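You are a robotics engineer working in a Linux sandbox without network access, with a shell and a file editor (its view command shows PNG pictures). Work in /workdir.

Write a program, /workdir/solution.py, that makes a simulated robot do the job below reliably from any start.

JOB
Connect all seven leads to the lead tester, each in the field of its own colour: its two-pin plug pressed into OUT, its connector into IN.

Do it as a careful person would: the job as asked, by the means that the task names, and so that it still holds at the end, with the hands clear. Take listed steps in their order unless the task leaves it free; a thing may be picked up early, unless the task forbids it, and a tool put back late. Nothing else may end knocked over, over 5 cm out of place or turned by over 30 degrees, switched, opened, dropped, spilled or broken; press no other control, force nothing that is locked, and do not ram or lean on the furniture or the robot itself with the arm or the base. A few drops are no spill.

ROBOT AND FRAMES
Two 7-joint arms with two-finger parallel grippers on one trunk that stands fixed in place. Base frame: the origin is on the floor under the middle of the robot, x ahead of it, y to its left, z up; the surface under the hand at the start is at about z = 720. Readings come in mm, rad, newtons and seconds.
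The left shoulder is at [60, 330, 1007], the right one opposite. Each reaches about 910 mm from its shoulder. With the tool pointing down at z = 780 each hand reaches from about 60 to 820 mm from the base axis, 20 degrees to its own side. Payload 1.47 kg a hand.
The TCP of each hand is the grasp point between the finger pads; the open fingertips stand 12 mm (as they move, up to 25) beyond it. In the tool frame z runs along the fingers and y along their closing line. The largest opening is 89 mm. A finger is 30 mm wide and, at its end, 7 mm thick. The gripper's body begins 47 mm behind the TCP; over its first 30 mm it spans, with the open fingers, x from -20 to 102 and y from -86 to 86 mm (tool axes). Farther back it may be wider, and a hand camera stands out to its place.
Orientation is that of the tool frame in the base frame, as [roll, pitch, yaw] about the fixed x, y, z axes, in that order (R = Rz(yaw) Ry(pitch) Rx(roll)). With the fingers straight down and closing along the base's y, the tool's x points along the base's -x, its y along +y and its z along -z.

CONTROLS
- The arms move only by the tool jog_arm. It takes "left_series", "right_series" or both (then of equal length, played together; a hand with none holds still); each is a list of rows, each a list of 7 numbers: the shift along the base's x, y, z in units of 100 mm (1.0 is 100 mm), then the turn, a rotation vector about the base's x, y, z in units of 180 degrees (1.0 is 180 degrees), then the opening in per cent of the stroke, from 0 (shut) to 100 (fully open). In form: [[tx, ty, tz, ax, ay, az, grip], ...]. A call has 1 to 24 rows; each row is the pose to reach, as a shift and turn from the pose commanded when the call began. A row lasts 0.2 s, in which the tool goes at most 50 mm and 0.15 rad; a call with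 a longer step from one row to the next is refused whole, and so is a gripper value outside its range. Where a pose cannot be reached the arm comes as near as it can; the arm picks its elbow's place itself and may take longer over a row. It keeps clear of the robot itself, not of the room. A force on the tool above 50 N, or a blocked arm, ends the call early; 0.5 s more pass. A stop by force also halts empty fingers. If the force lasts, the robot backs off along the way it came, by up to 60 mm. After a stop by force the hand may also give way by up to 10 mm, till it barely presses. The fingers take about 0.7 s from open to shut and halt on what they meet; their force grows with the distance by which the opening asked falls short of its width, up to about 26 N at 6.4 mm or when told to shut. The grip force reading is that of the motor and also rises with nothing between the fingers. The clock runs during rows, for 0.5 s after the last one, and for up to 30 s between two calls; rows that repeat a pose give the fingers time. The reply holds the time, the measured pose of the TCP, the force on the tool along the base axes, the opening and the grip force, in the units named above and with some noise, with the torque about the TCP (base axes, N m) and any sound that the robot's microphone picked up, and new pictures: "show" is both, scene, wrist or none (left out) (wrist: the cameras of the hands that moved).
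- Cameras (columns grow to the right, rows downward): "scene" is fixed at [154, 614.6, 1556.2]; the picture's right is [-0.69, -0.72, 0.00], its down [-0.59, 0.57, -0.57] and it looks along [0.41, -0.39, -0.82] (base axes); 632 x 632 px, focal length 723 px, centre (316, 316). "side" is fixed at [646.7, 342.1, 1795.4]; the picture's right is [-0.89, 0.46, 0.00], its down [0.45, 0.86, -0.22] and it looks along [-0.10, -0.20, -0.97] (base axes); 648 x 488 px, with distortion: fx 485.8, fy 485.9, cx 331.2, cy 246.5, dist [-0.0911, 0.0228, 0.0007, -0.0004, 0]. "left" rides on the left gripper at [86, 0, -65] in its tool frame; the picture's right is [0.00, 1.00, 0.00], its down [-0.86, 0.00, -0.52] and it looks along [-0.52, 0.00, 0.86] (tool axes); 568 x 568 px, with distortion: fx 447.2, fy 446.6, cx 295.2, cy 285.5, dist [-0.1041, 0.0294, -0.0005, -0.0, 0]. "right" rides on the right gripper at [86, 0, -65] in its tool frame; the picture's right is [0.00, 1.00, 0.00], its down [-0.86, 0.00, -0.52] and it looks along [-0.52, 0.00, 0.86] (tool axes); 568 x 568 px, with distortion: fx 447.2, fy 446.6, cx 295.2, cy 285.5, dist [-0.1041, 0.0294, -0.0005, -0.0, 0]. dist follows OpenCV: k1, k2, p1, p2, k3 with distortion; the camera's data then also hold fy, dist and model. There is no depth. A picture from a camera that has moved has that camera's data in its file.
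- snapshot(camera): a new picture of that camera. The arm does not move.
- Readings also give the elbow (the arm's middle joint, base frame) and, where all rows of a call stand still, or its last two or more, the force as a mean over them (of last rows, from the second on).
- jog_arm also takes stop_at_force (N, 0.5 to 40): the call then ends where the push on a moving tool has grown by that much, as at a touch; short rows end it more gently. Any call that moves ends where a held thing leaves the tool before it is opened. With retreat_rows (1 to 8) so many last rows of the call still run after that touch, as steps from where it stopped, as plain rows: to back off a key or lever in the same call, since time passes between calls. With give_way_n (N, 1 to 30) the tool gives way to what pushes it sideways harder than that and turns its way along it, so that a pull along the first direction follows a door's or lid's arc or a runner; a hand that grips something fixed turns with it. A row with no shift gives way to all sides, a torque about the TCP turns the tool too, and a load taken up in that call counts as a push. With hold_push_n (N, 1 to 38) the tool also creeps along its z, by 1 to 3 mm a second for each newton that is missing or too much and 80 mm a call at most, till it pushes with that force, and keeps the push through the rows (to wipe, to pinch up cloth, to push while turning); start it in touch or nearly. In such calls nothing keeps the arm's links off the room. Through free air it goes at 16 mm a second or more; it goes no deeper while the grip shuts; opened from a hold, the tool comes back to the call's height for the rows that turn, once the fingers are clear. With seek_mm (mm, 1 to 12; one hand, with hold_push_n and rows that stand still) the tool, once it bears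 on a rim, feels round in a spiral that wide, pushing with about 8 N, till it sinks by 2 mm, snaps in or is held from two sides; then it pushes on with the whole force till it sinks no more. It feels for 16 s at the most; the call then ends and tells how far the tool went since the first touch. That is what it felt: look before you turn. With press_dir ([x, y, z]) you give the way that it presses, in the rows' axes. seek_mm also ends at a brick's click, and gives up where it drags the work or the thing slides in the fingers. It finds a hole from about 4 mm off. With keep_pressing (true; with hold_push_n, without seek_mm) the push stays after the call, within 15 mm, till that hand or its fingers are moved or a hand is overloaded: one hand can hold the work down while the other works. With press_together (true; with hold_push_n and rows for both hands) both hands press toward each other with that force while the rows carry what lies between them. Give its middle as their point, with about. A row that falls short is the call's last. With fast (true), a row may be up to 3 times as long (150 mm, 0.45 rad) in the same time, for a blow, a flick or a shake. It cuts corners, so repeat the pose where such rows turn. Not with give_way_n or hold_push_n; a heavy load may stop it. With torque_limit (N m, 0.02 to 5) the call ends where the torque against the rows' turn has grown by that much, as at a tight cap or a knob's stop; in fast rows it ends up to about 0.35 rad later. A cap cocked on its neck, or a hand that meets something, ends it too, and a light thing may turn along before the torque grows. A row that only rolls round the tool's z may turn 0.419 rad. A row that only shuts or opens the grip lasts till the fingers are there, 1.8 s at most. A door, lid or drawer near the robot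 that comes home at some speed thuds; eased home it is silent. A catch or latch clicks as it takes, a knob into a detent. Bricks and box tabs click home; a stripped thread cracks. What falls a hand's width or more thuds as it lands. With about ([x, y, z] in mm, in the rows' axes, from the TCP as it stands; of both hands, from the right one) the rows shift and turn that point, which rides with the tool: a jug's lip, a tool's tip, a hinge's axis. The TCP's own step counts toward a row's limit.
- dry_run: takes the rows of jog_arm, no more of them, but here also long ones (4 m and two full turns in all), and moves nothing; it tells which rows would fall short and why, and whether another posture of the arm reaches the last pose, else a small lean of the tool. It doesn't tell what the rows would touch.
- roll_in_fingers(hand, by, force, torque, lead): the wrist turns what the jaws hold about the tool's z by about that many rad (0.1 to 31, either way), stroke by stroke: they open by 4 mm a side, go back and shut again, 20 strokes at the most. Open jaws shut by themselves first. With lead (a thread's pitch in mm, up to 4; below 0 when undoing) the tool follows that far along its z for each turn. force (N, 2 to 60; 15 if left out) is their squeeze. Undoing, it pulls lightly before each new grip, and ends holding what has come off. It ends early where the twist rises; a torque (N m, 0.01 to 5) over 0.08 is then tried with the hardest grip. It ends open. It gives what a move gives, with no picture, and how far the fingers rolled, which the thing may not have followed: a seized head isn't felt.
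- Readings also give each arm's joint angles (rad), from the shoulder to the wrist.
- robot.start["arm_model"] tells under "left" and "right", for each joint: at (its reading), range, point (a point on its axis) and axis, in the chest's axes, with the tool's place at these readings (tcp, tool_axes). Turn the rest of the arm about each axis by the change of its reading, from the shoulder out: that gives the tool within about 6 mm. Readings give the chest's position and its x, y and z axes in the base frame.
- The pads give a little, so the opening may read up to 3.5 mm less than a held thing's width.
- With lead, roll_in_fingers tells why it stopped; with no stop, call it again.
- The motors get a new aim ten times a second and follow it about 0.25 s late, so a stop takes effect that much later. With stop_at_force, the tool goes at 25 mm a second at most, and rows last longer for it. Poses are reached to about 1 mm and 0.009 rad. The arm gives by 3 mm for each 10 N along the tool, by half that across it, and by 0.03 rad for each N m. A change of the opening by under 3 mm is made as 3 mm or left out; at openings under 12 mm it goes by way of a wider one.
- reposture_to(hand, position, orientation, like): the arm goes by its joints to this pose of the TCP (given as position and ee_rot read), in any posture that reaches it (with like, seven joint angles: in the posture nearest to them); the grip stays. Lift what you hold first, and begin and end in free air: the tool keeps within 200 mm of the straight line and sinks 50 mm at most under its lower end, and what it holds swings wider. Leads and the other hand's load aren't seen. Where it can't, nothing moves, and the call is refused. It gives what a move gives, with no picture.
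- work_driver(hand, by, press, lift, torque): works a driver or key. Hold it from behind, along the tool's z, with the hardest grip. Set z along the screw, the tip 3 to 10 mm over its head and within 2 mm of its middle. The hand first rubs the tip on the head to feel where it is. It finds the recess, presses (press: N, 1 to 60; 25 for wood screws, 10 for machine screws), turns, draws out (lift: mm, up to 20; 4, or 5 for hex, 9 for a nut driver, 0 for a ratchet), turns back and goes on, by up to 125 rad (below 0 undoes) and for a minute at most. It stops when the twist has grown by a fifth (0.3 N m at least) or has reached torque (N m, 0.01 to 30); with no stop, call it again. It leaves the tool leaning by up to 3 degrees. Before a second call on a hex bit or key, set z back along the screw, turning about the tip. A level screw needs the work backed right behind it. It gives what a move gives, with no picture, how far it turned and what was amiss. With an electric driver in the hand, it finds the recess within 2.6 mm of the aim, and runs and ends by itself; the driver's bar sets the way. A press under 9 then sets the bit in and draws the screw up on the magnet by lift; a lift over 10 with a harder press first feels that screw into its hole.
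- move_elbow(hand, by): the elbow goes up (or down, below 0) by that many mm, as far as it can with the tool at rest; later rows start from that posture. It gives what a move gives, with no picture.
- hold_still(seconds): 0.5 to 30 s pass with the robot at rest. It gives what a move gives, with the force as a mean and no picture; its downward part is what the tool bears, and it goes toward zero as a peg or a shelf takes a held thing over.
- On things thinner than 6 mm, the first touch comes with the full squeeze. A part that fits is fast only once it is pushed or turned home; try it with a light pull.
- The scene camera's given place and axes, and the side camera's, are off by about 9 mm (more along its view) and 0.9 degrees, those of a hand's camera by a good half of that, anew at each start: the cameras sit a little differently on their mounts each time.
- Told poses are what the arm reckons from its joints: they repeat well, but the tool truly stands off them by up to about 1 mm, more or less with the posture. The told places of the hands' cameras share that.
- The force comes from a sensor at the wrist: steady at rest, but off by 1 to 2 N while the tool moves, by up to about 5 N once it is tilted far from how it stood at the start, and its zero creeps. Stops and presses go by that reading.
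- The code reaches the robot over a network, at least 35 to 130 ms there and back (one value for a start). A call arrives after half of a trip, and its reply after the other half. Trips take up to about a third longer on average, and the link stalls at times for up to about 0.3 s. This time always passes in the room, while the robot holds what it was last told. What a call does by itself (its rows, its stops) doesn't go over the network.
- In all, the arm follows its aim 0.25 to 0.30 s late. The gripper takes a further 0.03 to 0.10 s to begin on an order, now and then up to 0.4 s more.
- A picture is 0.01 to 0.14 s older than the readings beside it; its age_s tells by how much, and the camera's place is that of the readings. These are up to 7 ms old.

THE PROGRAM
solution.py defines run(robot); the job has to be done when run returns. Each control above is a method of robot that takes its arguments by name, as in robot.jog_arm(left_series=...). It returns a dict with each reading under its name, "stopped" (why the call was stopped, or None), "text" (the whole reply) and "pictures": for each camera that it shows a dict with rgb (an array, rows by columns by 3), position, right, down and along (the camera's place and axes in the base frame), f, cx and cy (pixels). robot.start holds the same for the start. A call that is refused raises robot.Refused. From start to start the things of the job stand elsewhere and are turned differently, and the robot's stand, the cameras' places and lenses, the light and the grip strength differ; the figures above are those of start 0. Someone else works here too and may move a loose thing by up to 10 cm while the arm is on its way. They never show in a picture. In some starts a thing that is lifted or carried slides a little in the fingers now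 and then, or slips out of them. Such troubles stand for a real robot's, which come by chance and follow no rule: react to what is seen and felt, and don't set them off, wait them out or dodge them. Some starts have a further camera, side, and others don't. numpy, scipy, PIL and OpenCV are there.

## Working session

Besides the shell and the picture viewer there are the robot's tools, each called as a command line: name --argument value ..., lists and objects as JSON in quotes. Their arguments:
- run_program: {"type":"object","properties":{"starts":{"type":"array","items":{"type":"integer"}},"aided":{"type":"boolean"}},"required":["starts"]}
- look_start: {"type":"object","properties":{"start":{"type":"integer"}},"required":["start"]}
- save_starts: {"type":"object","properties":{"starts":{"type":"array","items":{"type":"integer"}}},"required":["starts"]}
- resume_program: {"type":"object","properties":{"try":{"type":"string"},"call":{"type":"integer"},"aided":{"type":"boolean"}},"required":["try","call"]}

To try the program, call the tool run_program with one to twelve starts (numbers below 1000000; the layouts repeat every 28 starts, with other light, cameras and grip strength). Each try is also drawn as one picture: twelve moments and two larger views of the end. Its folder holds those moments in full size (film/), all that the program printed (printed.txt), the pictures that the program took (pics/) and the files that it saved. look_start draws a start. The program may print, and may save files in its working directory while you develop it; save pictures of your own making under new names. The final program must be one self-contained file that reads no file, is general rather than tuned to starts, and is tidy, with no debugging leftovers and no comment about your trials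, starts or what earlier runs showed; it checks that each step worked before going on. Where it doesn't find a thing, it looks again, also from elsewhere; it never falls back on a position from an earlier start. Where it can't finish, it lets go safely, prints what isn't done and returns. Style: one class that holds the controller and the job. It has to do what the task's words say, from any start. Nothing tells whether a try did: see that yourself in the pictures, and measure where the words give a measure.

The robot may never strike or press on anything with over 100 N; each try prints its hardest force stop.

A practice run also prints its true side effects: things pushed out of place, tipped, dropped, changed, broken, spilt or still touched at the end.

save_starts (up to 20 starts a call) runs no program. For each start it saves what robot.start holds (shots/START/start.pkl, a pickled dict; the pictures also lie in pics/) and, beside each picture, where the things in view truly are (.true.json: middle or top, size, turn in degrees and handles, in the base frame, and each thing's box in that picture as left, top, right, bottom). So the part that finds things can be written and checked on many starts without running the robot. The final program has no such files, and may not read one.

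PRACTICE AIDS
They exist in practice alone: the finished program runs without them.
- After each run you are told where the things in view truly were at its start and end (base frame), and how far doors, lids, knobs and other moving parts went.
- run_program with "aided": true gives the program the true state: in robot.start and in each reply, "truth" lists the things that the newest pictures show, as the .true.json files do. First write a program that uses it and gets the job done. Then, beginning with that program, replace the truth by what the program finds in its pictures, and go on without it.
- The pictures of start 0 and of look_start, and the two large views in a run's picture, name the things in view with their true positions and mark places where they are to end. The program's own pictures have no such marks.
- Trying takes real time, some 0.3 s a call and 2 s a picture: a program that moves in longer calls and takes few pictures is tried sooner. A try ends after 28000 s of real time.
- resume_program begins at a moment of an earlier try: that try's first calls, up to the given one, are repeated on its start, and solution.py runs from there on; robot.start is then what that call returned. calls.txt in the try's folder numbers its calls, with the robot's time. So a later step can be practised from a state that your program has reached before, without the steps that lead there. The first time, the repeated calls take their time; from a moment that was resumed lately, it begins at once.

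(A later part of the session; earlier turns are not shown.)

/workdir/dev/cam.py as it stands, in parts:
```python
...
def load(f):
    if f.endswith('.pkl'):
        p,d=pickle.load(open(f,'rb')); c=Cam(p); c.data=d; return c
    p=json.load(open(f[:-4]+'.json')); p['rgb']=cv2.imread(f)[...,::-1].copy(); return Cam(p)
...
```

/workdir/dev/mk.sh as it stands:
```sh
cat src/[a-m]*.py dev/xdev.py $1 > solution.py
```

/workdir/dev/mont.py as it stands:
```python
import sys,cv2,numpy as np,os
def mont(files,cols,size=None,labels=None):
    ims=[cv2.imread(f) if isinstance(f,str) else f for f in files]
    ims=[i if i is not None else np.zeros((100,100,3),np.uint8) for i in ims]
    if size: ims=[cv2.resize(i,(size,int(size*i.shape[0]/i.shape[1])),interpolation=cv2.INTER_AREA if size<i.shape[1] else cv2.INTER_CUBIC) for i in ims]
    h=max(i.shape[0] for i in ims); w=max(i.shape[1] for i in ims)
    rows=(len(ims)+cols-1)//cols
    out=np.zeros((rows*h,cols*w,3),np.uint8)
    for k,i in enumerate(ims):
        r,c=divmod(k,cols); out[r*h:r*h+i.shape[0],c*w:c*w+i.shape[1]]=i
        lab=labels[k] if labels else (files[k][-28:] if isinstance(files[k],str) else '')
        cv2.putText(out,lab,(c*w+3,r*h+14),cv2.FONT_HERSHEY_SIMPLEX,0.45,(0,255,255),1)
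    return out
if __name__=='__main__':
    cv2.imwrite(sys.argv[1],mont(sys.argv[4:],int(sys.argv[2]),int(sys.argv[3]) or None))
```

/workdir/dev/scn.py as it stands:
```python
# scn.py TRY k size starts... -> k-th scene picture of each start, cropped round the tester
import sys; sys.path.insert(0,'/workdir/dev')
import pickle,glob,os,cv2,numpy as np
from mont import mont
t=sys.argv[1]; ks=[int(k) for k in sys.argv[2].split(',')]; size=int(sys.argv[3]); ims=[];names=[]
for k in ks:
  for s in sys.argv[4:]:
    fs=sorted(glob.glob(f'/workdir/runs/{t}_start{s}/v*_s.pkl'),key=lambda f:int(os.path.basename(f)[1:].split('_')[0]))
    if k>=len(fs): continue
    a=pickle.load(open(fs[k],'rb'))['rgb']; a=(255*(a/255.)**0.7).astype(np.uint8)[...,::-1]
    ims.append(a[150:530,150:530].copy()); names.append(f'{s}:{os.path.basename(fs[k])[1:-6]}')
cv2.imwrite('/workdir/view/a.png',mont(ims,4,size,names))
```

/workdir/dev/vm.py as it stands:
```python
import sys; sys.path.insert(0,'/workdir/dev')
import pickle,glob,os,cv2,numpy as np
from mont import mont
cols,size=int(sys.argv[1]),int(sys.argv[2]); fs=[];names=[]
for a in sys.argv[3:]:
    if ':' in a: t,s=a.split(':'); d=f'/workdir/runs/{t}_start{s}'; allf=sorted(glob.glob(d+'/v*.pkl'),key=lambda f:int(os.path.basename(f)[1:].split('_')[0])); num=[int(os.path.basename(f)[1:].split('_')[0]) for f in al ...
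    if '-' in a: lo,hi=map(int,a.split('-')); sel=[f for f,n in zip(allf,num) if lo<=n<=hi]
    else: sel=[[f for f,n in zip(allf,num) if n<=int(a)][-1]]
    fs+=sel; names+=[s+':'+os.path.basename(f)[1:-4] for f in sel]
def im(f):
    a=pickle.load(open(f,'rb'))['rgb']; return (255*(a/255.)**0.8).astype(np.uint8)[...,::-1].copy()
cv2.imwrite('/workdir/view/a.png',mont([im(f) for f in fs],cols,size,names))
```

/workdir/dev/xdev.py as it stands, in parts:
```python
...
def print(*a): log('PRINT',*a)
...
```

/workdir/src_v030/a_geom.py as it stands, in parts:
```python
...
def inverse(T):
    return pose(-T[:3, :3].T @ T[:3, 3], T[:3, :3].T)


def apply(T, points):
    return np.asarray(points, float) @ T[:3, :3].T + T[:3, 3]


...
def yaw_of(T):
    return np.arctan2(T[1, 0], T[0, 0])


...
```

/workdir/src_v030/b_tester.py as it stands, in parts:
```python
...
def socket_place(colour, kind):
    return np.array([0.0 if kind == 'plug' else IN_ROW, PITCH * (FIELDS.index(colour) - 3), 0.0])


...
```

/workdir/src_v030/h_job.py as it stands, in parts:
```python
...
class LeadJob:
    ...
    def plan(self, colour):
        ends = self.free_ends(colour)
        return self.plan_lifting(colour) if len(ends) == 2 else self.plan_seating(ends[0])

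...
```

View /workdir/view/b.png

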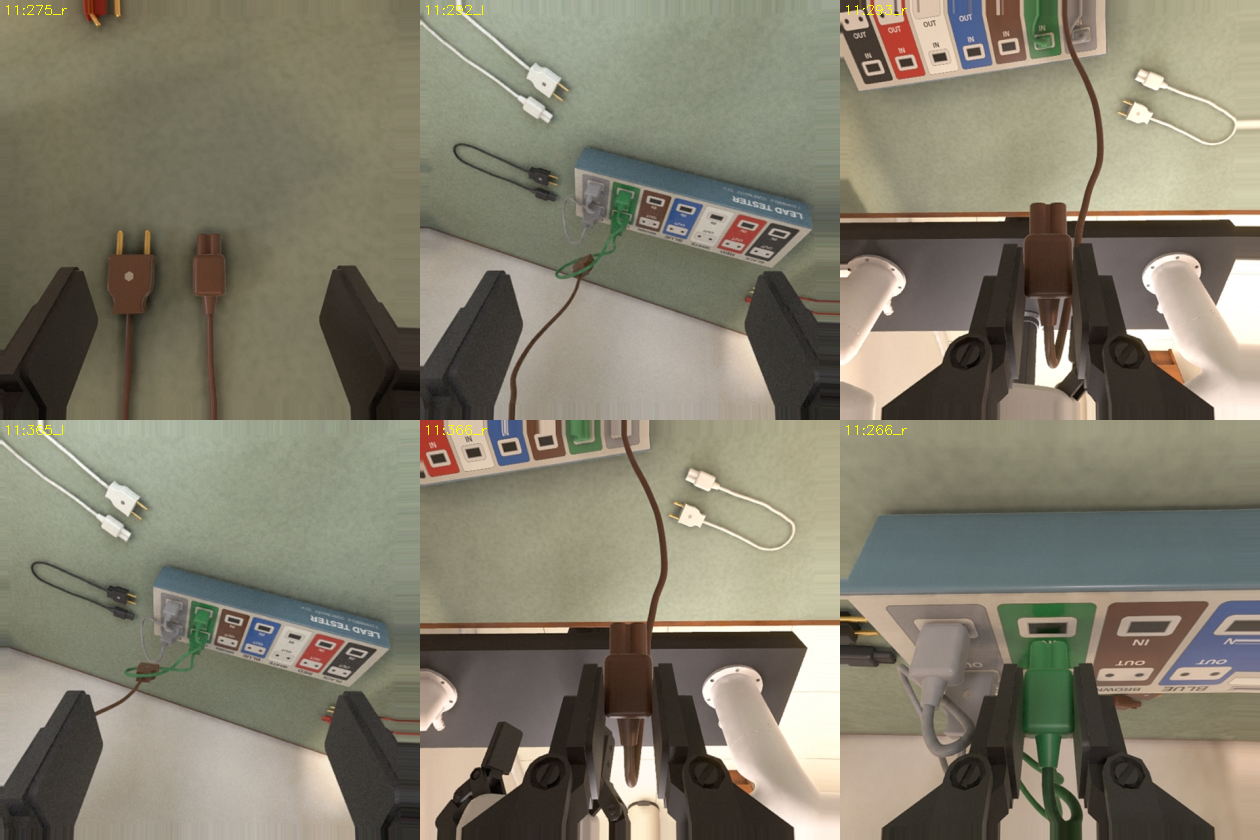

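```bash
cd /workdir; cat dev/cord.py; E=160 W=200 python dev/sg.py 030 19 426 520 | cut -c1-420
```

```text
_picks=LeadJob.picks
def picks(s,end,manner):
    return _picks(s,end,manner) if manner=='cord' or any(c==end[0] for c,_ in s.laid) or s.failed_picks[1:] else []
LeadJob.picks=picks
def run(robot):
    j=LeadJob(Spy(robot))
    try:
        j.take_stock()
        for c in FIELDS[:2]: j.connect(c); scene(j)
    except Exception: log(traceback.format_exc())
    keep(j); log('END',j.undone())
 426r(444,172,980)
>let_go
>aim plan(left plug~ pick [725.1 338.3 745.8] x=[-26 -97 0] z=[0 0 -100] grip [-3. 0. 18.3] x=[100 0 0] z=[0 0 -100] w=28.0 cost=2.5) 428r(444,172,1011) 429repr(202,-418,1121) 430l(726,340,817) 431LOOKl P[717,339,727] y161 t90 C[774,324,727] y164 t90;
>look_closely red [716.3 339.3 727.5] 432l(680,315,918) 433LOOKl 434l(639,446,873)F-2,-3,0 435LOOKl
fits 2 () cfit(like=0.86 score=1842 [774. 323. 727.] x=[-27 -96 0] z=[0 0 100]) cfit(like=0.85 score=1849 [774. 323. 727.] x=[-27 -96 0] z=[0 0 100])
fits 2 () pfit(like=0.84 score=2101 [716.6 338.6 727.5] x=[-32 -95 0] z=[0 0 100]) pfit(like=0.81 score=2113 [716.6 338.6 727.5] x=[-32 -95 0] z=[0 0 100])
>aim plan(left plug~ pick [717.5 341.4 745.8] x=[-32 -95 0] z=[0 0 -100] grip [-3. 0. 18.3] x=[100 0 0] z=[0 0 -100] w=28.0 cost=2.4) 436l(717,341,816) 437LOOKl 438l(718,342,771)g41.9 439l(718,342,746) 440l(718,342,746)g28.4 441l(459,339,1160) 442l(411,19,768) 443l(412,20,759) «row 2 (left hand): touch» 444l(412,20,759)g37.3 445l(412,20,814) 446l(372,20,980) 447l(372,20,980)
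>look_closely red [411.4 16.7 740.7] 448l(372,20,1012) 449repl(402,-23,1019) 450l(401,-22,933) 451LOOKl P[413,17,734] y176 t78 C[391,43,727] y134 t90; 452l(422,127,901) 453LOOKl
fits 2 () pfit(like=0.53 score=2184 [411.9 16.3 734.7] x=[-14 -98 -15] z=[-28 18 -94]) pfit(like=0.52 score=2194 [411.9 16.2 734.7] x=[-14 -98 -15] z=[-29 18 -94])
fits 2 () cfit(like=0.60 score=1767 [390.2 41.5 727.] x=[-72 -70 0] z=[0 0 100]) cfit(like=0.60 score=1774 [390.2 41.5 727.] x=[-72 -69 0] z=[0 0 100])
>aim plan(left plug pick [420.3 33.6 756.2] x=[11 -80 59] z=[-29 -59 -75] grip [-21.3 0. 19.4] x=[68 0 73] z=[73 0 -68] w=28.0 cost=1.6) 454l(441,31,822) 455LOOKl
>look_closely red [412.1 16.1 733.7] 456l(356,-3,920) 457LOOKl 458l(414,135,890) 459LOOKl
fits 2 () pfit(like=0.54 score=2180 [411.9 16.1 735.3] x=[-14 -98 -15] z=[-29 19 -94]) pfit(like=0.54 score=2170 [411.9 16.2 735.3] x=[-14 -98 -15] z=[-28 18 -94])
fits 2 () cfit(like=0.60 score=1760 [390.3 41.4 727.] x=[-72 -70 0] z=[0 0 100]) cfit(like=0.60 score=1767 [390.3 41.4 727.] x=[-72 -70 0] z=[0 0 100])
>aim plan(left plug pick [420.4 33.4 756.7] x=[12 -80 58] z=[-30 -59 -75] grip [-21.3 0. 19.4] x=[68 0 73] z=[73 0 -68] w=28.0 cost=1.6) 460l(442,32,824) 461LOOKl
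>look_closely red [412.3 16.1 734.] 462l(356,-3,921) 463LOOKl 464l(328,69,902) 465LOOKl
fits 2 () pfit(like=0.55 score=2162 [412.4 16.5 734.1] x=[-14 -98 -14] z=[28 -18 94]) pfit(like=0.54 score=2171 [412.4 16.5 734.] x=[-14 -98 -14] z=[28 -18 94])
fits 2 () cfit(like=0.61 score=1767 [390.5 41.7 727.] x=[-72 -69 0] z=[0 0 100]) cfit(like=0.61 score=1774 [390.4 41.7 727.] x=[-72 -69 0] z=[0 0 100])
>let_go
>aim plan(left plug pick [421.1 33.8 756.3] x=[11 -80 59] z=[-29 -60 -75] grip [-21.3 0. 20.4] x=[68 0 73] z=[73 0 -68] w=28.0 cost=2.1) 466l(328,70,1037) 467repl(443,32,1033) 468l(442,31,823) 469LOOKl 470l(425,33,782)g41.6 471l(419,33,757) 472l(418,31,759)F-3,-2,4g28.4 473l(455,53,1158) 474l(470,60,1160)
>catch right 475repr(349,-108,1049) 476r(348,-108,985) 482LOOKr P[467,59,1131] y-90 t41 C[393,89,851] y47 t6 inhand l [-2 -1 -1]; 483r(308,41,1046) 484LOOKr 485LOOKl P[466,59,1131] y-90 t41 C[393,89,851] y47 t6 inhand l [-2 -1 -1];
fits 3 ('hanging',) cfit(like=0.85 score=2080 [391.7 87.3 851.4] x=[8 7 -99] z=[68 -73 0]) cfit(like=0.85 score=2087 [391.7 87.3 851.3] x=[8 7 -99] z=[68 -73 0])
polished 3 [391.6 87.3 851.1] x=[9 7 -99] z=[68 -73 1]
<see_hanging (<[391.6 87.3 851.1] x=[9 7 -99] z=[68 -73 1]>,(s,s,s)) [18.4s]
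>present right (red,connector) <[391.6 87.3 851.1] x=[9 7 -99] z=[68 -73 1]> 486l(484,104,1159)
<present [414.6 60. 850.] [3.1s] 487repr(349,-107,1049) 488r(348,-107,985) 494LOOKr P[483,101,1130] y-38 t41 C[415,63,849] y99 t6 inhand l [-2 -1 -2]; 495r(309,40,1047) 496LOOKr P[483,101,1130] y-38 t41 C[415,63,849] y99 t6 inhand l [-2 0 -2]; 497LOOKl
TESTER MOVED [604.6 111.9 775.7] x=[100 -9 0] z=[0 0 100] -> [599.9 110.5 775.7] x=[100 -9 0] z=[0 0 100]
fits 3 ('hanging',) cfit(like=0.72 score=2210 [414.6 61.4 848.8] x=[-2 10 -99] z=[-98 -19 0])
polished 3 [414.6 61.5 849.2] x=[0 11 -99] z=[-100 -5 0]
<see_hanging (<[414.6 61.5 849.2] x=[0 11 -99] z=[-100 -5 0]>,(s,s,s)) [15.4s]
>close_in right('red', 'connector') <[414.6 61.5 849.2] x=[0 11 -99] z=[-100 -5 0]> (s,s,s) 498r(307,44,961) 499LOOKr P[483,101,1130] y-38 t41 C[415,63,849] y99 t6 inhand l [-2 -1 -2];
polished 4 [414.7 61.5 849.] x=[0 11 -99] z=[-100 -8 -1] 500r(357,51,910)g50.8 501r(400,58,868) 502r(400,58,868)g21.2 503r(400,58,868)
>gather
>come_abreast 504l(445,208,1078) 505l(444,208,1079) 506r(400,-12,937) 507repl(445,208,1078) 508repl(444,208,1079) 509l(414,110,930) 510l(510,215,943) 511repl(525,214,928) 512repl(540,212,913) 513repl(556,211,898) 514repl(572,209,883) 515repl(589,208,869) 516l(588,208,830)
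>press_in left
>line_up left 517LOOKl P[611,206,810] y88 t3 C[555,-20,907] y73 t44 inhand l [-1 0 -2] inhand r [ 2 0 -3];
TESTER MOVED [599.9 110.5 775.7] x=[100 -9 0] z=[0 0 100] -> [604.9 112.1 775.7] x=[100 -9 0] z=[0 0 100] 518l(593,209,829) 519l(592,212,805) «the left tool went since the first touch: [-1.3, 2.0, -17.5] heard: snap row 2 (left hand): it sank and bears again, or is held from two sides» 520l(592,212,805)F1,-2,4g36.7
```

```bash
cd /workdir; sh dev/mk.sh dev/cord.py; python -c "import solution" && rm -f log.txt
```

```text
(no output)
```

run_program --starts '[1,3,5,20]' --aided true

```text
start 1: the program ran to its end; ended at 455 s after 225 calls; force stops 0; side effects: none; picture: runs/031_start1/film.png
truly, at the start (base frame, mm): black lead middle [721.0, -104.0, 723.0]; black lead plug middle [715.0, -4.0, 727.0], turned 5.0 degrees; black lead connector middle [767.0, -1.0, 727.0], turned 5.0 degrees; red lead middle [796.0, 397.0, 723.0]; red lead plug middle [804.0, 285.0, 727.0], turned -163.0 degrees; red lead connector middle [853.0, 302.0, 727.0], turned -163.0 degrees; white lead middle [460.0, -197.0, 723.0]; white lead plug middle [388.0, -112.0, 727.0], turned 27.0 degrees; white lead connector middle [436.0, -90.0, 727.0], turned 27.0 degrees; blue lead middle [562.0, 534.0, 723.0]; blue lead plug middle [496.0, 444.0, 727.0], turned 157.0 degrees; blue lead connector middle [545.0, 425.0, 727.0], turned 157.0 degrees; brown lead middle [715.0, 179.0, 723.0]; brown lead plug middle [676.0, 284.0, 727.0], turned 7.0 degrees; brown lead connector middle [728.0, 288.0, 727.0], turned 7.0 degrees; green lead middle [670.0, 510.0, 723.0]
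truly, at the end (base frame, mm): black lead middle [721.0, -104.0, 723.0]; black lead plug middle [715.0, -4.0, 727.0], turned 5.0 degrees; black lead connector middle [767.0, -1.0, 727.0], turned 5.0 degrees; red lead middle [796.0, 397.0, 723.0]; red lead plug middle [804.0, 285.0, 727.0], turned -163.0 degrees; red lead connector middle [853.0, 302.0, 727.0], turned -163.0 degrees; white lead middle [460.0, -197.0, 723.0]; white lead plug middle [388.0, -112.0, 727.0], turned 27.0 degrees; white lead connector middle [436.0, -90.0, 727.0], turned 27.0 degrees; blue lead middle [562.0, 534.0, 723.0]; blue lead plug middle [496.0, 444.0, 727.0], turned 157.0 degrees; blue lead connector middle [545.0, 425.0, 727.0], turned 157.0 degrees; brown lead middle [715.0, 179.0, 723.0]; brown lead plug middle [676.0, 284.0, 727.0], turned 7.0 degrees; brown lead connector middle [728.0, 288.0, 727.0], turned 7.0 degrees; green lead middle [542.0, 45.0, 819.0]

start 3: the program ran to its end; ended at 300 s after 148 calls; force stops 0; side effects: none; picture: runs/031_start3/film.png
truly, at the start (base frame, mm): black lead middle [680.0, -324.0, 723.0]; black lead plug middle [654.0, -215.0, 727.0], turned 0.0 degrees; black lead connector middle [706.0, -217.0, 727.0], turned 0.0 degrees; red lead middle [878.0, 385.0, 723.0]; red lead plug middle [830.0, 283.0, 727.0], turned 168.0 degrees; red lead connector middle [881.0, 274.0, 727.0], turned 168.0 degrees; white lead middle [488.0, -241.0, 723.0]; white lead plug middle [493.0, -129.0, 727.0], turned -16.0 degrees; white lead connector middle [543.0, -146.0, 727.0], turned -16.0 degrees; blue lead middle [530.0, 419.0, 723.0]; blue lead plug middle [502.0, 311.0, 727.0], turned 178.0 degrees; blue lead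 connector middle [554.0, 312.0, 727.0], turned 178.0 degrees; brown lead middle [750.0, 73.0, 723.0]; brown lead plug middle [753.0, 185.0, 727.0], turned -15.0 degrees; brown lead connector middle [803.0, 170.0, 727.0], turned -15.0 degrees; green lead middle [736.0, 374.0, 723.0]
truly, at the end (base frame, mm): black lead middle [680.0, -324.0, 723.0]; black lead plug middle [654.0, -215.0, 727.0], turned 0.0 degrees; black lead connector middle [706.0, -217.0, 727.0], turned 0.0 degrees; red lead middle [878.0, 385.0, 723.0]; red lead plug middle [830.0, 283.0, 727.0], turned 168.0 degrees; red lead connector middle [881.0, 274.0, 727.0], turned 168.0 degrees; white lead middle [488.0, -241.0, 723.0]; white lead plug middle [493.0, -129.0, 727.0], turned -16.0 degrees; white lead connector middle [543.0, -146.0, 727.0], turned -16.0 degrees; blue lead middle [530.0, 419.0, 723.0]; blue lead plug middle [502.0, 311.0, 727.0], turned 178.0 degrees; blue lead connector middle [554.0, 312.0, 727.0], turned 178.0 degrees; brown lead middle [750.0, 73.0, 723.0]; brown lead plug middle [753.0, 185.0, 727.0], turned -15.0 degrees; brown lead connector middle [803.0, 170.0, 727.0], turned -15.0 degrees; green lead middle [617.0, -60.0, 808.0]

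start 5: the program ran to its end; ended at 295 s after 163 calls; force stops 0; side effects: none; picture: runs/031_start5/film.png
truly, at the start (base frame, mm): black lead middle [782.0, -166.0, 723.0]; black lead plug middle [718.0, -74.0, 727.0], turned 22.0 degrees; black lead connector middle [767.0, -57.0, 727.0], turned 22.0 degrees; red lead middle [773.0, 397.0, 723.0]; red lead plug middle [724.0, 295.0, 727.0], turned 168.0 degrees; red lead connector middle [776.0, 286.0, 727.0], turned 168.0 degrees; white lead middle [375.0, -267.0, 723.0]; white lead plug middle [389.0, -156.0, 727.0], turned -20.0 degrees; white lead connector middle [437.0, -175.0, 727.0], turned -20.0 degrees; blue lead middle [519.0, 461.0, 723.0]; blue lead plug middle [499.0, 351.0, 727.0], turned -177.0 degrees; blue lead connector middle [551.0, 356.0, 727.0], turned -177.0 degrees; brown lead middle [817.0, 18.0, 723.0]; brown lead plug middle [740.0, 100.0, 727.0], turned 30.0 degrees; brown lead connector middle [786.0, 124.0, 727.0], turned 30.0 degrees; green lead middle [612.0, 488.0, 723.0]
truly, at the end (base frame, mm): black lead middle [782.0, -166.0, 723.0]; black lead plug middle [718.0, -74.0, 727.0], turned 22.0 degrees; black lead connector middle [767.0, -57.0, 727.0], turned 22.0 degrees; red lead middle [773.0, 397.0, 723.0]; red lead plug middle [724.0, 295.0, 727.0], turned 168.0 degrees; red lead connector middle [776.0, 286.0, 727.0], turned 168.0 degrees; white lead middle [375.0, -267.0, 723.0]; white lead plug middle [389.0, -156.0, 727.0], turned -20.0 degrees; white lead connector middle [437.0, -175.0, 727.0], turned -20.0 degrees; blue lead middle [519.0, 461.0, 723.0]; blue lead plug middle [499.0, 351.0, 727.0], turned -177.0 degrees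; blue lead connector middle [551.0, 356.0, 727.0], turned -177.0 degrees; brown lead middle [817.0, 18.0, 723.0]; brown lead plug middle [740.0, 100.0, 727.0], turned 30.0 degrees; brown lead connector middle [786.0, 124.0, 727.0], turned 30.0 degrees; green lead middle [514.0, 1.0, 809.0]

start 20: the program ran to its end; ended at 270 s after 148 calls; force stops 0; side effects: none; picture: runs/031_start20/film.png
truly, at the start (base frame, mm): black lead middle [630.0, -374.0, 723.0]; black lead plug middle [604.0, -265.0, 727.0], turned 0.0 degrees; black lead connector middle [656.0, -267.0, 727.0], turned 0.0 degrees; red lead middle [810.0, 323.0, 723.0]; red lead plug middle [734.0, 240.0, 727.0], turned 151.0 degrees; red lead connector middle [780.0, 217.0, 727.0], turned 151.0 degrees; white lead middle [442.0, -340.0, 723.0]; white lead plug middle [442.0, -228.0, 727.0], turned -13.0 degrees; white lead connector middle [492.0, -242.0, 727.0], turned -13.0 degrees; blue lead middle [474.0, 376.0, 723.0]; blue lead plug middle [466.0, 264.0, 727.0], turned -171.0 degrees; blue lead connector middle [517.0, 274.0, 727.0], turned -171.0 degrees; brown lead middle [777.0, -25.0, 723.0]; brown lead plug middle [715.0, 68.0, 727.0], turned 21.0 degrees; brown lead connector middle [764.0, 84.0, 727.0], turned 21.0 degrees; green lead middle [619.0, 356.0, 723.0]
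truly, at the end (base frame, mm): black lead middle [630.0, -374.0, 723.0]; black lead plug middle [604.0, -265.0, 727.0], turned 0.0 degrees; black lead connector middle [656.0, -267.0, 727.0], turned 0.0 degrees; red lead middle [810.0, 323.0, 723.0]; red lead plug middle [734.0, 240.0, 727.0], turned 151.0 degrees; red lead connector middle [780.0, 217.0, 727.0], turned 151.0 degrees; white lead middle [442.0, -340.0, 723.0]; white lead plug middle [442.0, -228.0, 727.0], turned -13.0 degrees; white lead connector middle [492.0, -242.0, 727.0], turned -13.0 degrees; blue lead middle [474.0, 376.0, 723.0]; blue lead plug middle [466.0, 264.0, 727.0], turned -171.0 degrees; blue lead connector middle [517.0, 274.0, 727.0], turned -171.0 degrees; brown lead middle [777.0, -25.0, 723.0]; brown lead plug middle [715.0, 68.0, 727.0], turned 21.0 degrees; brown lead connector middle [764.0, 84.0, 727.0], turned 21.0 degrees; green lead middle [535.0, -108.0, 803.0]
```

```bash
cd /workdir; W=2600 python dev/sum.py 031; for s in 1 3 5 20; do grep -A7 "w=3.0" runs/031_start$s/log.txt | grep -o "#[0-9]* jog . .*gap=[0-9.]*" | sed 's/ n=.*p=/ /' | tr '\n' ' ' | cut -c1-900; echo; done
```

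```text
031_start1 sim 454 real 374 224 calls  | grey@39 Rp~k Lp~ loc Rc ^++ | green@152 Lp~k Lp ^++ END [('brown', 'plug'), ('brown', 'connector'), ('blue', 'plug'), ('blue', 'connector'), ('white', 'plug'), ('white', 'connector'), ('red', 'plug'), ('red', 'connector'), ('black', 'plug'), ('black', 'connector')] 

031_start3 sim 300 real 271 147 calls  | grey@37 loc [41:the hands cannot get at it] loc [45:the hands cannot get at it] AFRESH loc [49:the hands cannot get at it] AFRESH loc [53:the hands cannot get at it] AFRESH loc [57:the hands cannot get at it] AFRESH loc [61:the hands cannot get at it] AFRESH | green@61 Lp~k Lp ^p++ END [('grey', 'plug'), ('grey', 'connector'), ('brown', 'plug'), ('brown', 'connector'), ('blue', 'plug'), ('blue', 'connector'), ('white', 'plug'), ('white', 'connector'), ('red', 'plug'), ('red', 'connector'), ('black', 'plug'), ('black', 'connector')] 

031_start5 sim 295 real 275 162 calls  | grey@38 loc [44:the hands cannot get at it] loc [48:the hands cannot get at it] AFRESH loc [52:the hands cannot get at it] AFRESH loc [56:the hands cannot get at it] AFRESH loc [60:the hands cannot get at it] AFRESH loc [64:the hands cannot get at it] AFRESH | green@64 Lp~k <76 thud> Lp ^p++ END [('grey', 'plug'), ('grey', 'connector'), ('brown', 'plug'), ('brown', 'connector'), ('blue', 'plug'), ('blue', 'connector'), ('white', 'plug'), ('white', 'connector'), ('red', 'plug'), ('red', 'connector'), ('black', 'plug'), ('black', 'connector')] 

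031_start20 sim 270 real 263 147 calls  | grey@37 loc [41:the hands cannot get at it] loc [45:the hands cannot get at it] AFRESH loc [49:the hands cannot get at it] AFRESH loc [53:the hands cannot get at it] AFRESH loc [57:the hands cannot get at it] AFRESH loc [61:the hands cannot get at it] AFRESH | green@61 Lp~k Lp ^++ END [('grey', 'plug'), ('grey', 'connector'), ('brown', 'plug'), ('brown', 'connector'), ('blue', 'plug'), ('blue', 'connector'), ('white', 'plug'), ('white', 'connector'), ('red', 'plug'), ('red', 'connector'), ('black', 'plug'), ('black', 'connector')] 

#40 jog l 88.8 #42 jog r 88.8 #44 jog r 17.2 #45 jog r 17.6 #46 jog r 3.6 #47 jog r 3.6 #48 jog r 3.6 #49 jog r 3.6 #50 jog r 3.6 #51 jog r 12.0 #52 jog r 12.4 #154 jog r 88.4 #157 jog l 88.8 #159 jog l 17.2 #161 jog l 3.6 #162 jog l 3.6 #163 jog l 3.6 #164 jog l 3.6 #165 jog l 3.6 #166 jog l 12.4 #167 jog l 12.4 

#63 jog l 88.8 #65 jog l 16.8 #66 jog l 16.8 #67 jog l 3.6 #68 jog l 3.6 #69 jog l 3.6 #70 jog l 3.6 #71 jog l 12.8 #72 jog l 12.8 #73 jog l 12.8 

#66 jog l 88.8 #68 jog l 17.3 #69 jog l 17.3 #70 jog l 3.5 #71 jog l 3.5 #72 jog l 3.5 #73 jog l 3.5 #74 jog l 12.7 #75 jog l 12.7 #76 jog l 12.4 

#63 jog l 88.8 #65 jog l 17.2 #66 jog l 17.2 #67 jog l 3.6 #68 jog l 3.6 #69 jog l 3.6 #70 jog l 3.6 #71 jog l 12.9 #72 jog l 12.9 #73 jog l 12.9 
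```

```bash
cd /workdir; cat src/c_arm.py | sed -n 1,194p | grep -n "def in_reach" -A14; cat > /tmp/a.py <<'E'
import re,sys,glob,pickle,os
exec(''.join(open(f).read() for f in sorted(glob.glob('/workdir/src/[a-h]*.py'))))
np.set_printoptions(precision=0,suppress=True)
class R: start=pickle.load(open('/workdir/shots/11/start.pkl','rb'))
j=LeadJob(R); vars(j).update(pickle.load(open('/workdir/runs/030_start11/state272.pkl','rb')))
p=j.plan('brown'); print(j.tester[:3,3],yaw_of(j.tester)*57)
for t in p['route']: print(t[:3,3],apply(inverse(j.tester),t[:3,3]))
print([socket_place(*e) for e in j.seated])
E
python /tmp/a.py; python dev/vm.py 2 600 030:11 272 124
```

```text
189:def in_reach(chain, tool):
190-    """A pose, drawn toward the shoulder as far as the arm's length asks."""
191-    inward = unit((chain['points'][0] - tool[:3, 3]) * (1, 1, 0))
192-    while stretch(chain, tool) > 625:
193-        tool = shifted(tool, 10 * inward)
194-    return toolTraceback (most recent call last):
  File "/tmp/a.py", line 5, in <module>
    j=LeadJob(R); vars(j).update(pickle.load(open('/workdir/runs/030_start11/state272.pkl','rb')))
                                             ~~~~^^^^^^^^^^^^^^^^^^^^^^^^^^^^^^^^^^^^^^^^^^^^^^^
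FileNotFoundError: [Errno 2] No such file or directory: '/workdir/runs/030_start11/state272.pkl'
```

View /workdir/view/a.png

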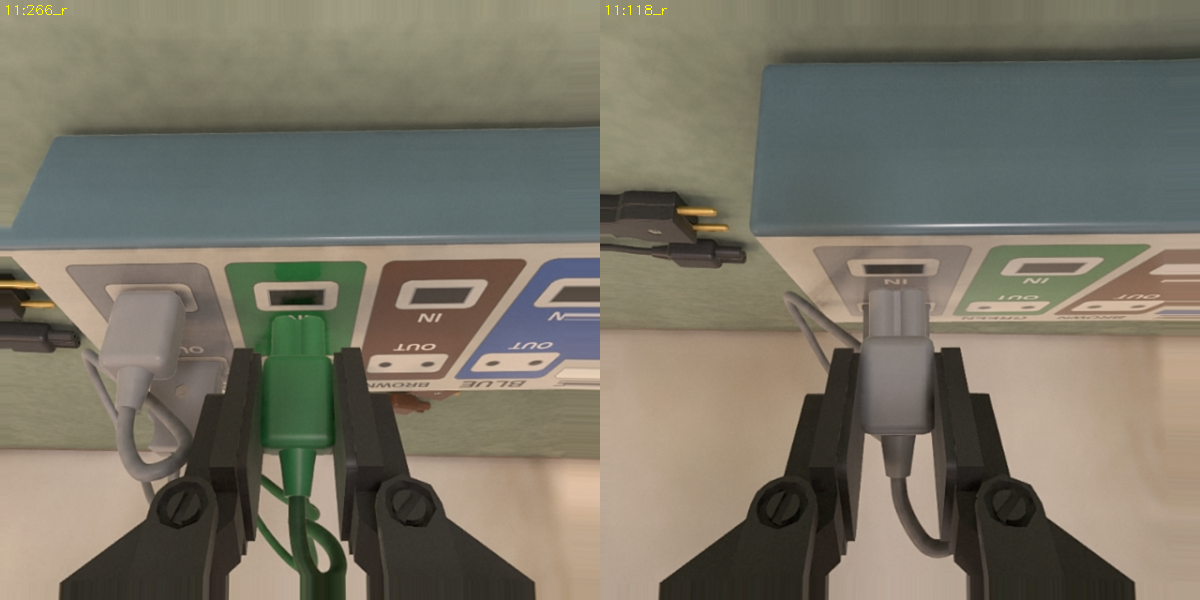

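```bash
cd /workdir; ls runs/030_start11/state2[67]*; sed -i 's/state272/state273/' /tmp/a.py; python /tmp/a.py; python dev/scn.py 030 1 632 11
```

```text
runs/030_start11/state264.pkl
runs/030_start11/state273.pkl
[559.  49. 776.] 7.150596361371279
[752.  50. 799.] [191. -23.  24.]
[ 534.  -43. 1160.] [-37. -88. 384.]
[ 473.   -8. 1160.] [-93. -45. 384.]
[ 412.   28. 1160.] [-149.   -2.  384.]
[ 409.    2. 1160.] [-154.  -27.  384.]
[ 443.  -60. 1160.] [-129.  -93.  384.]
[ 443.  -60. 1160.] [-129.  -93.  384.]
[array([  0., -96.,   0.]), array([ -56., -144.,    0.]), array([   0., -144.,    0.]), array([-56., -96.,   0.])]
```

View /workdir/view/a.png

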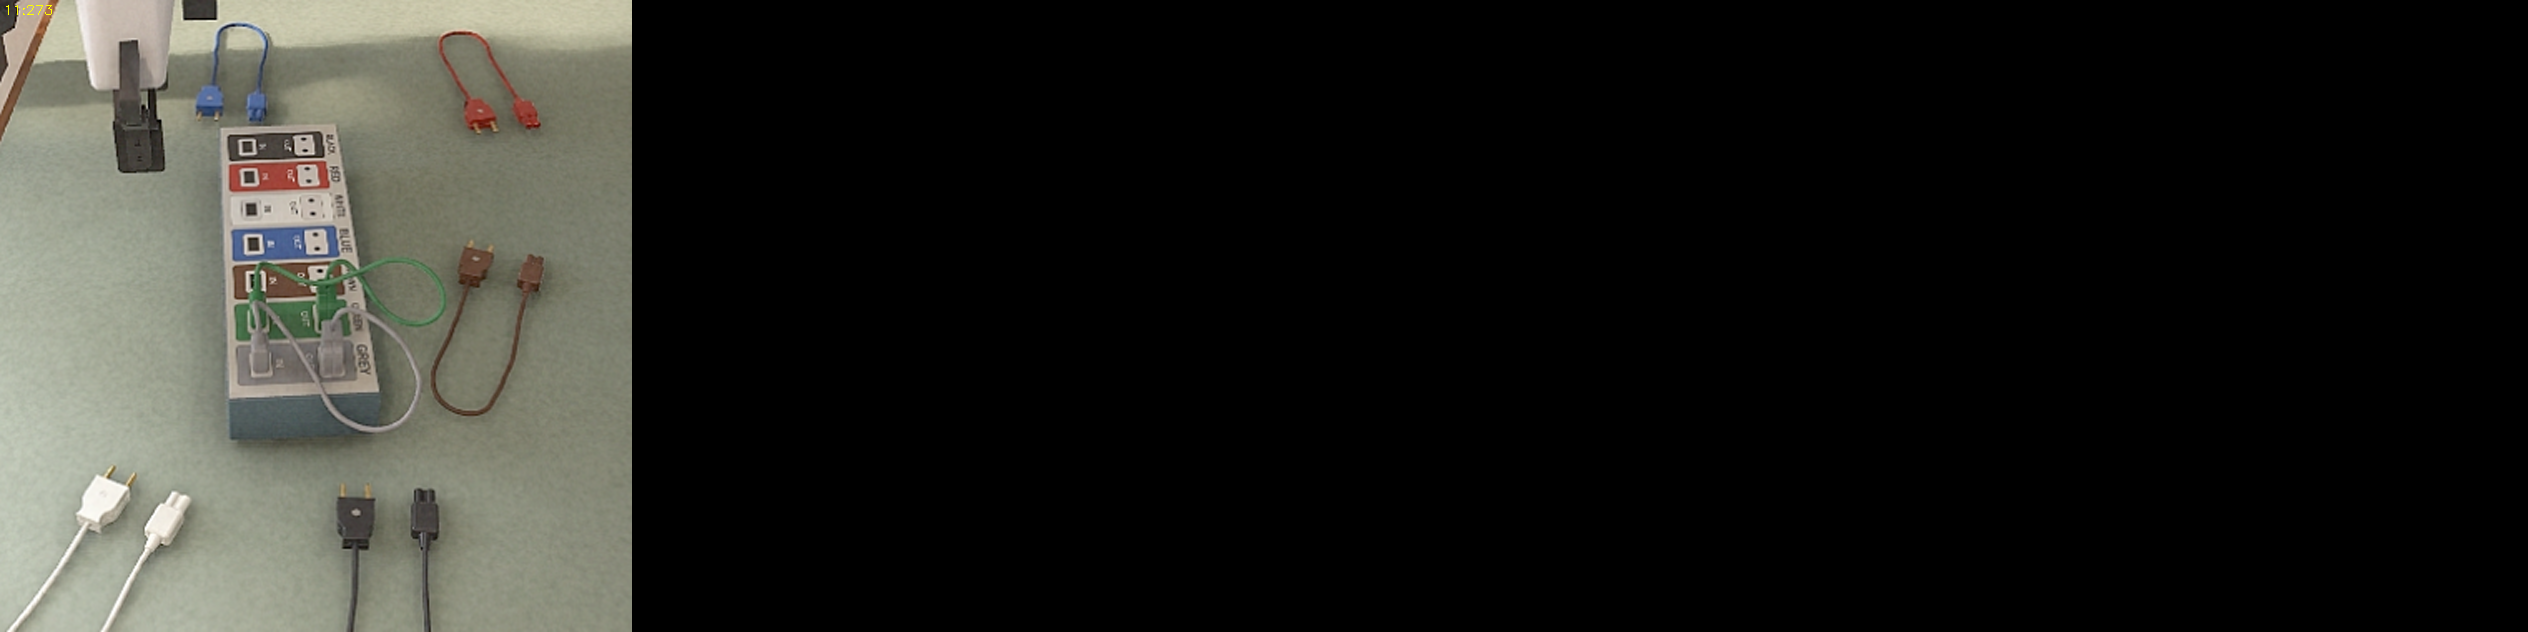

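```bash
cd /workdir; E=160 W=170 python dev/sg.py 030 8 474 530 | cut -c1-330; echo =====;  E=160 W=170 python dev/sg.py 030 12 466 485 | cut -c1-330; python dev/vm.py 3 420 030:8 477 479 481 489 491 030:12 469
```

```text
 474r(418,141,981)
>let_go
>aim plan(right plug pick [679.7 -143.7 746.4] x=[-10 49 87] z=[-17 85 -50] grip [-22. 0. 18.9] x=[50 0 87] z=[87 0 -50] w=28.0 cost=2.5) 476r(679,-143,817) 477LOOKr P[599,-243,728] y-164 t90 C[634,-230,727] y157 t88;
>locate black 478r(628,-76,1035) 479LOOKr 480r(632,-273,1027) 481LOOKr
fits 2 () pfit(like=0.39 score=1678 [599.3 -243.3 727.5] x=[-31 95 0] z=[0 0 100]) cfit(like=0.31 score=1662 [632.6 -231.6 727.] x=[44 90 0] z=[0 0 100])
>look_closely black [599.3 -243.3 727.5] 482r(579,-214,920) 483LOOKr 484r(584,-364,880) 485LOOKr
fits 2 () pfit(like=0.50 score=1971 [599.1 -243.4 727.5] x=[-31 95 0] z=[0 0 100]) pfit(like=0.48 score=1982 [599. -243.4 727.5] x=[-30 95 0] z=[0 0 100])
fits 2 () cfit(like=0.66 score=1546 [632.8 -231.7 727.] x=[40 92 0] z=[0 0 100]) cfit(like=0.66 score=1552 [632.8 -231.6 727.] x=[39 92 0] z=[0 0 100])
>aim plan(right connector~ pick [637.5 -230.5 754.3] x=[-33 -88 34] z=[-26 -26 -93] grip [2.9 0. 27.6] x=[-94 0 34] z=[-34 0 -94] w=21.0 cost=7.5) 486r(584,-364,1037) 487repr(606,-240,1023) 488r(648,-235,824) 489LOOKr
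>let_go
>locate black 490r(595,-80,1026) 491LOOKr 492r(597,-282,1038) 493LOOKr
fits 2 () pfit(like=0.50 score=2068 [600.9 -244.8 727.5] x=[-32 95 0] z=[0 0 100]) pfit(like=0.50 score=2074 [600.9 -244.8 727.5] x=[-32 95 0] z=[0 0 100])
>look_closely black [600.9 -244.8 727.5] 494r(563,-118,872) 495LOOKr 496r(566,-270,919) 497LOOKr
fits 2 () pfit(like=0.49 score=1975 [600. -243.2 727.5] x=[-31 95 0] z=[0 0 100]) pfit(like=0.46 score=1987 [600. -243.2 727.5] x=[-30 95 0] z=[0 0 100])
fits 2 () cfit(like=0.65 score=1522 [633.8 -231.2 727.] x=[39 92 0] z=[0 0 100]) cfit(like=0.65 score=1526 [633.8 -231.1 727.] x=[39 92 0] z=[0 0 100])
>aim plan(right connector~ pick [638.4 -229.9 754.3] x=[-32 -88 34] z=[-25 -26 -93] grip [2.9 0. 27.6] x=[-94 0 34] z=[-34 0 -94] w=21.0 cost=7.5) 498r(648,-234,823) 499LOOKr 500r(643,-231,778)g34.8 501r(639,-230,752) 502r(639,-230,753)g22.0 503r(452,-252,1159) 504r(338,116,1161) 505r(382,20,776) 506r(382,19,755) «row 3 (right h
>look_closely black [382.1 22. 727.3] 511r(340,47,917) 512LOOKr P[262,222,727] y-109 t90 C[381,22,727] y-23 t90; 513r(348,-103,874) 514LOOKr
fits 2 () cfit(like=0.71 score=1399 [381.3 22.8 724.6] x=[-39 -92 0] z=[0 0 100]) cfit(like=0.64 score=1292 [380.7 22.8 727.] x=[-39 -92 0] z=[0 0 100])
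fits 2 ()
>locate black 515r(342,70,1036) 516LOOKr 517r(343,-128,1026) 518LOOKr
fits 2 () cfit(like=0.69 score=471 [277.3 207.2 776.5] x=[32 27 -91] z=[-8 -95 -31]) pfit(like=0.65 score=454 [262.4 226.1 727.5] x=[-94 35 0] z=[0 0 100])
>look_closely black [277.3 207.2 776.5] 519repr(202,-417,1121) 520repl(273,165,1020) 521l(274,165,968) 522LOOKl 523l(274,165,1020) 524repl(283,315,1039) 525l(282,313,940) 526LOOKl
fits 2 () pfit(like=0.82 score=2009 [261.7 222.7 727.5] x=[-95 32 0] z=[0 0 100]) pfit(like=0.82 score=2021 [261.7 222.7 727.5] x=[-95 32 0] z=[0 0 100])
fits 2 ()
>look_closely black [381.5 22.8 727.] 527l(386,-31,916) 528LOOKl 529l(391,121,895) 530LOOKl
fits 2 () cfit(like=0.77 score=1500 [380.7 22.3 727.] x=[-40 -92 0] z=[0 0 100]) cfit(like=0.77 score=1493 [380.7 22.3 727.] x=[-40 -92 0] z=[0 0 100])
fits 2 ()
>aim plan(left connector pick [388.5 40.5 749.3] x=[-28 -65 71] z=[-28 -65 -71] grip [-19.8 0. 22.3] x=[71 0 71] z=[71 0 -71] w=21.0 cost=1.7)
=====
 466r(444,156,980)
>let_go
>aim plan(right plug~ pick [611.3 -193.8 745.8] x=[8 100 0] z=[0 0 -100] grip [-3. 0. 18.3] x=[100 0 0] z=[0 0 -100] w=28.0 cost=2.1) 468r(612,-194,816) 469LOOKr P[643,-177,727] y167 t90 C[667,-197,729] y130 t96;
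>locate black 470r(531,-160,1030) 471LOOKr 472r(577,-356,1021) 473LOOKr
fits 2 () pfit(like=0.47 score=2106 [643.9 -179.1 727.5] x=[19 98 0] z=[0 0 100]) pfit(like=0.45 score=2088 [643.8 -179.5 729.4] x=[13 99 9] z=[-10 10 -99])
>look_closely black [643.9 -179.1 727.5] 474r(596,-163,916) 475LOOKr 476r(635,-309,874) 477LOOKr
fits 2 () pfit(like=0.51 score=2022 [643.3 -179. 727.5] x=[21 98 0] z=[0 0 100])
fits 2 () cfit(like=0.57 score=1415 [667.2 -198. 727.] x=[78 63 0] z=[0 0 100]) cfit(like=0.56 score=1423 [667.2 -198. 727.] x=[78 62 0] z=[0 0 100])
>aim plan(right plug~ pick [639.8 -176.9 755.1] x=[-24 -91 34] z=[6 -36 -93] grip [1.4 0. 27.9] x=[-94 0 34] z=[-34 0 -94] w=28.0 cost=7.8) 478r(635,-310,1032) 479repr(631,-175,1024) 480r(630,-174,826) 481LOOKr 482r(637,-177,779)g42.0 483r(640,-176,755) 484r(640,-176,755)g29.3 485r(486,-208,1160)
```

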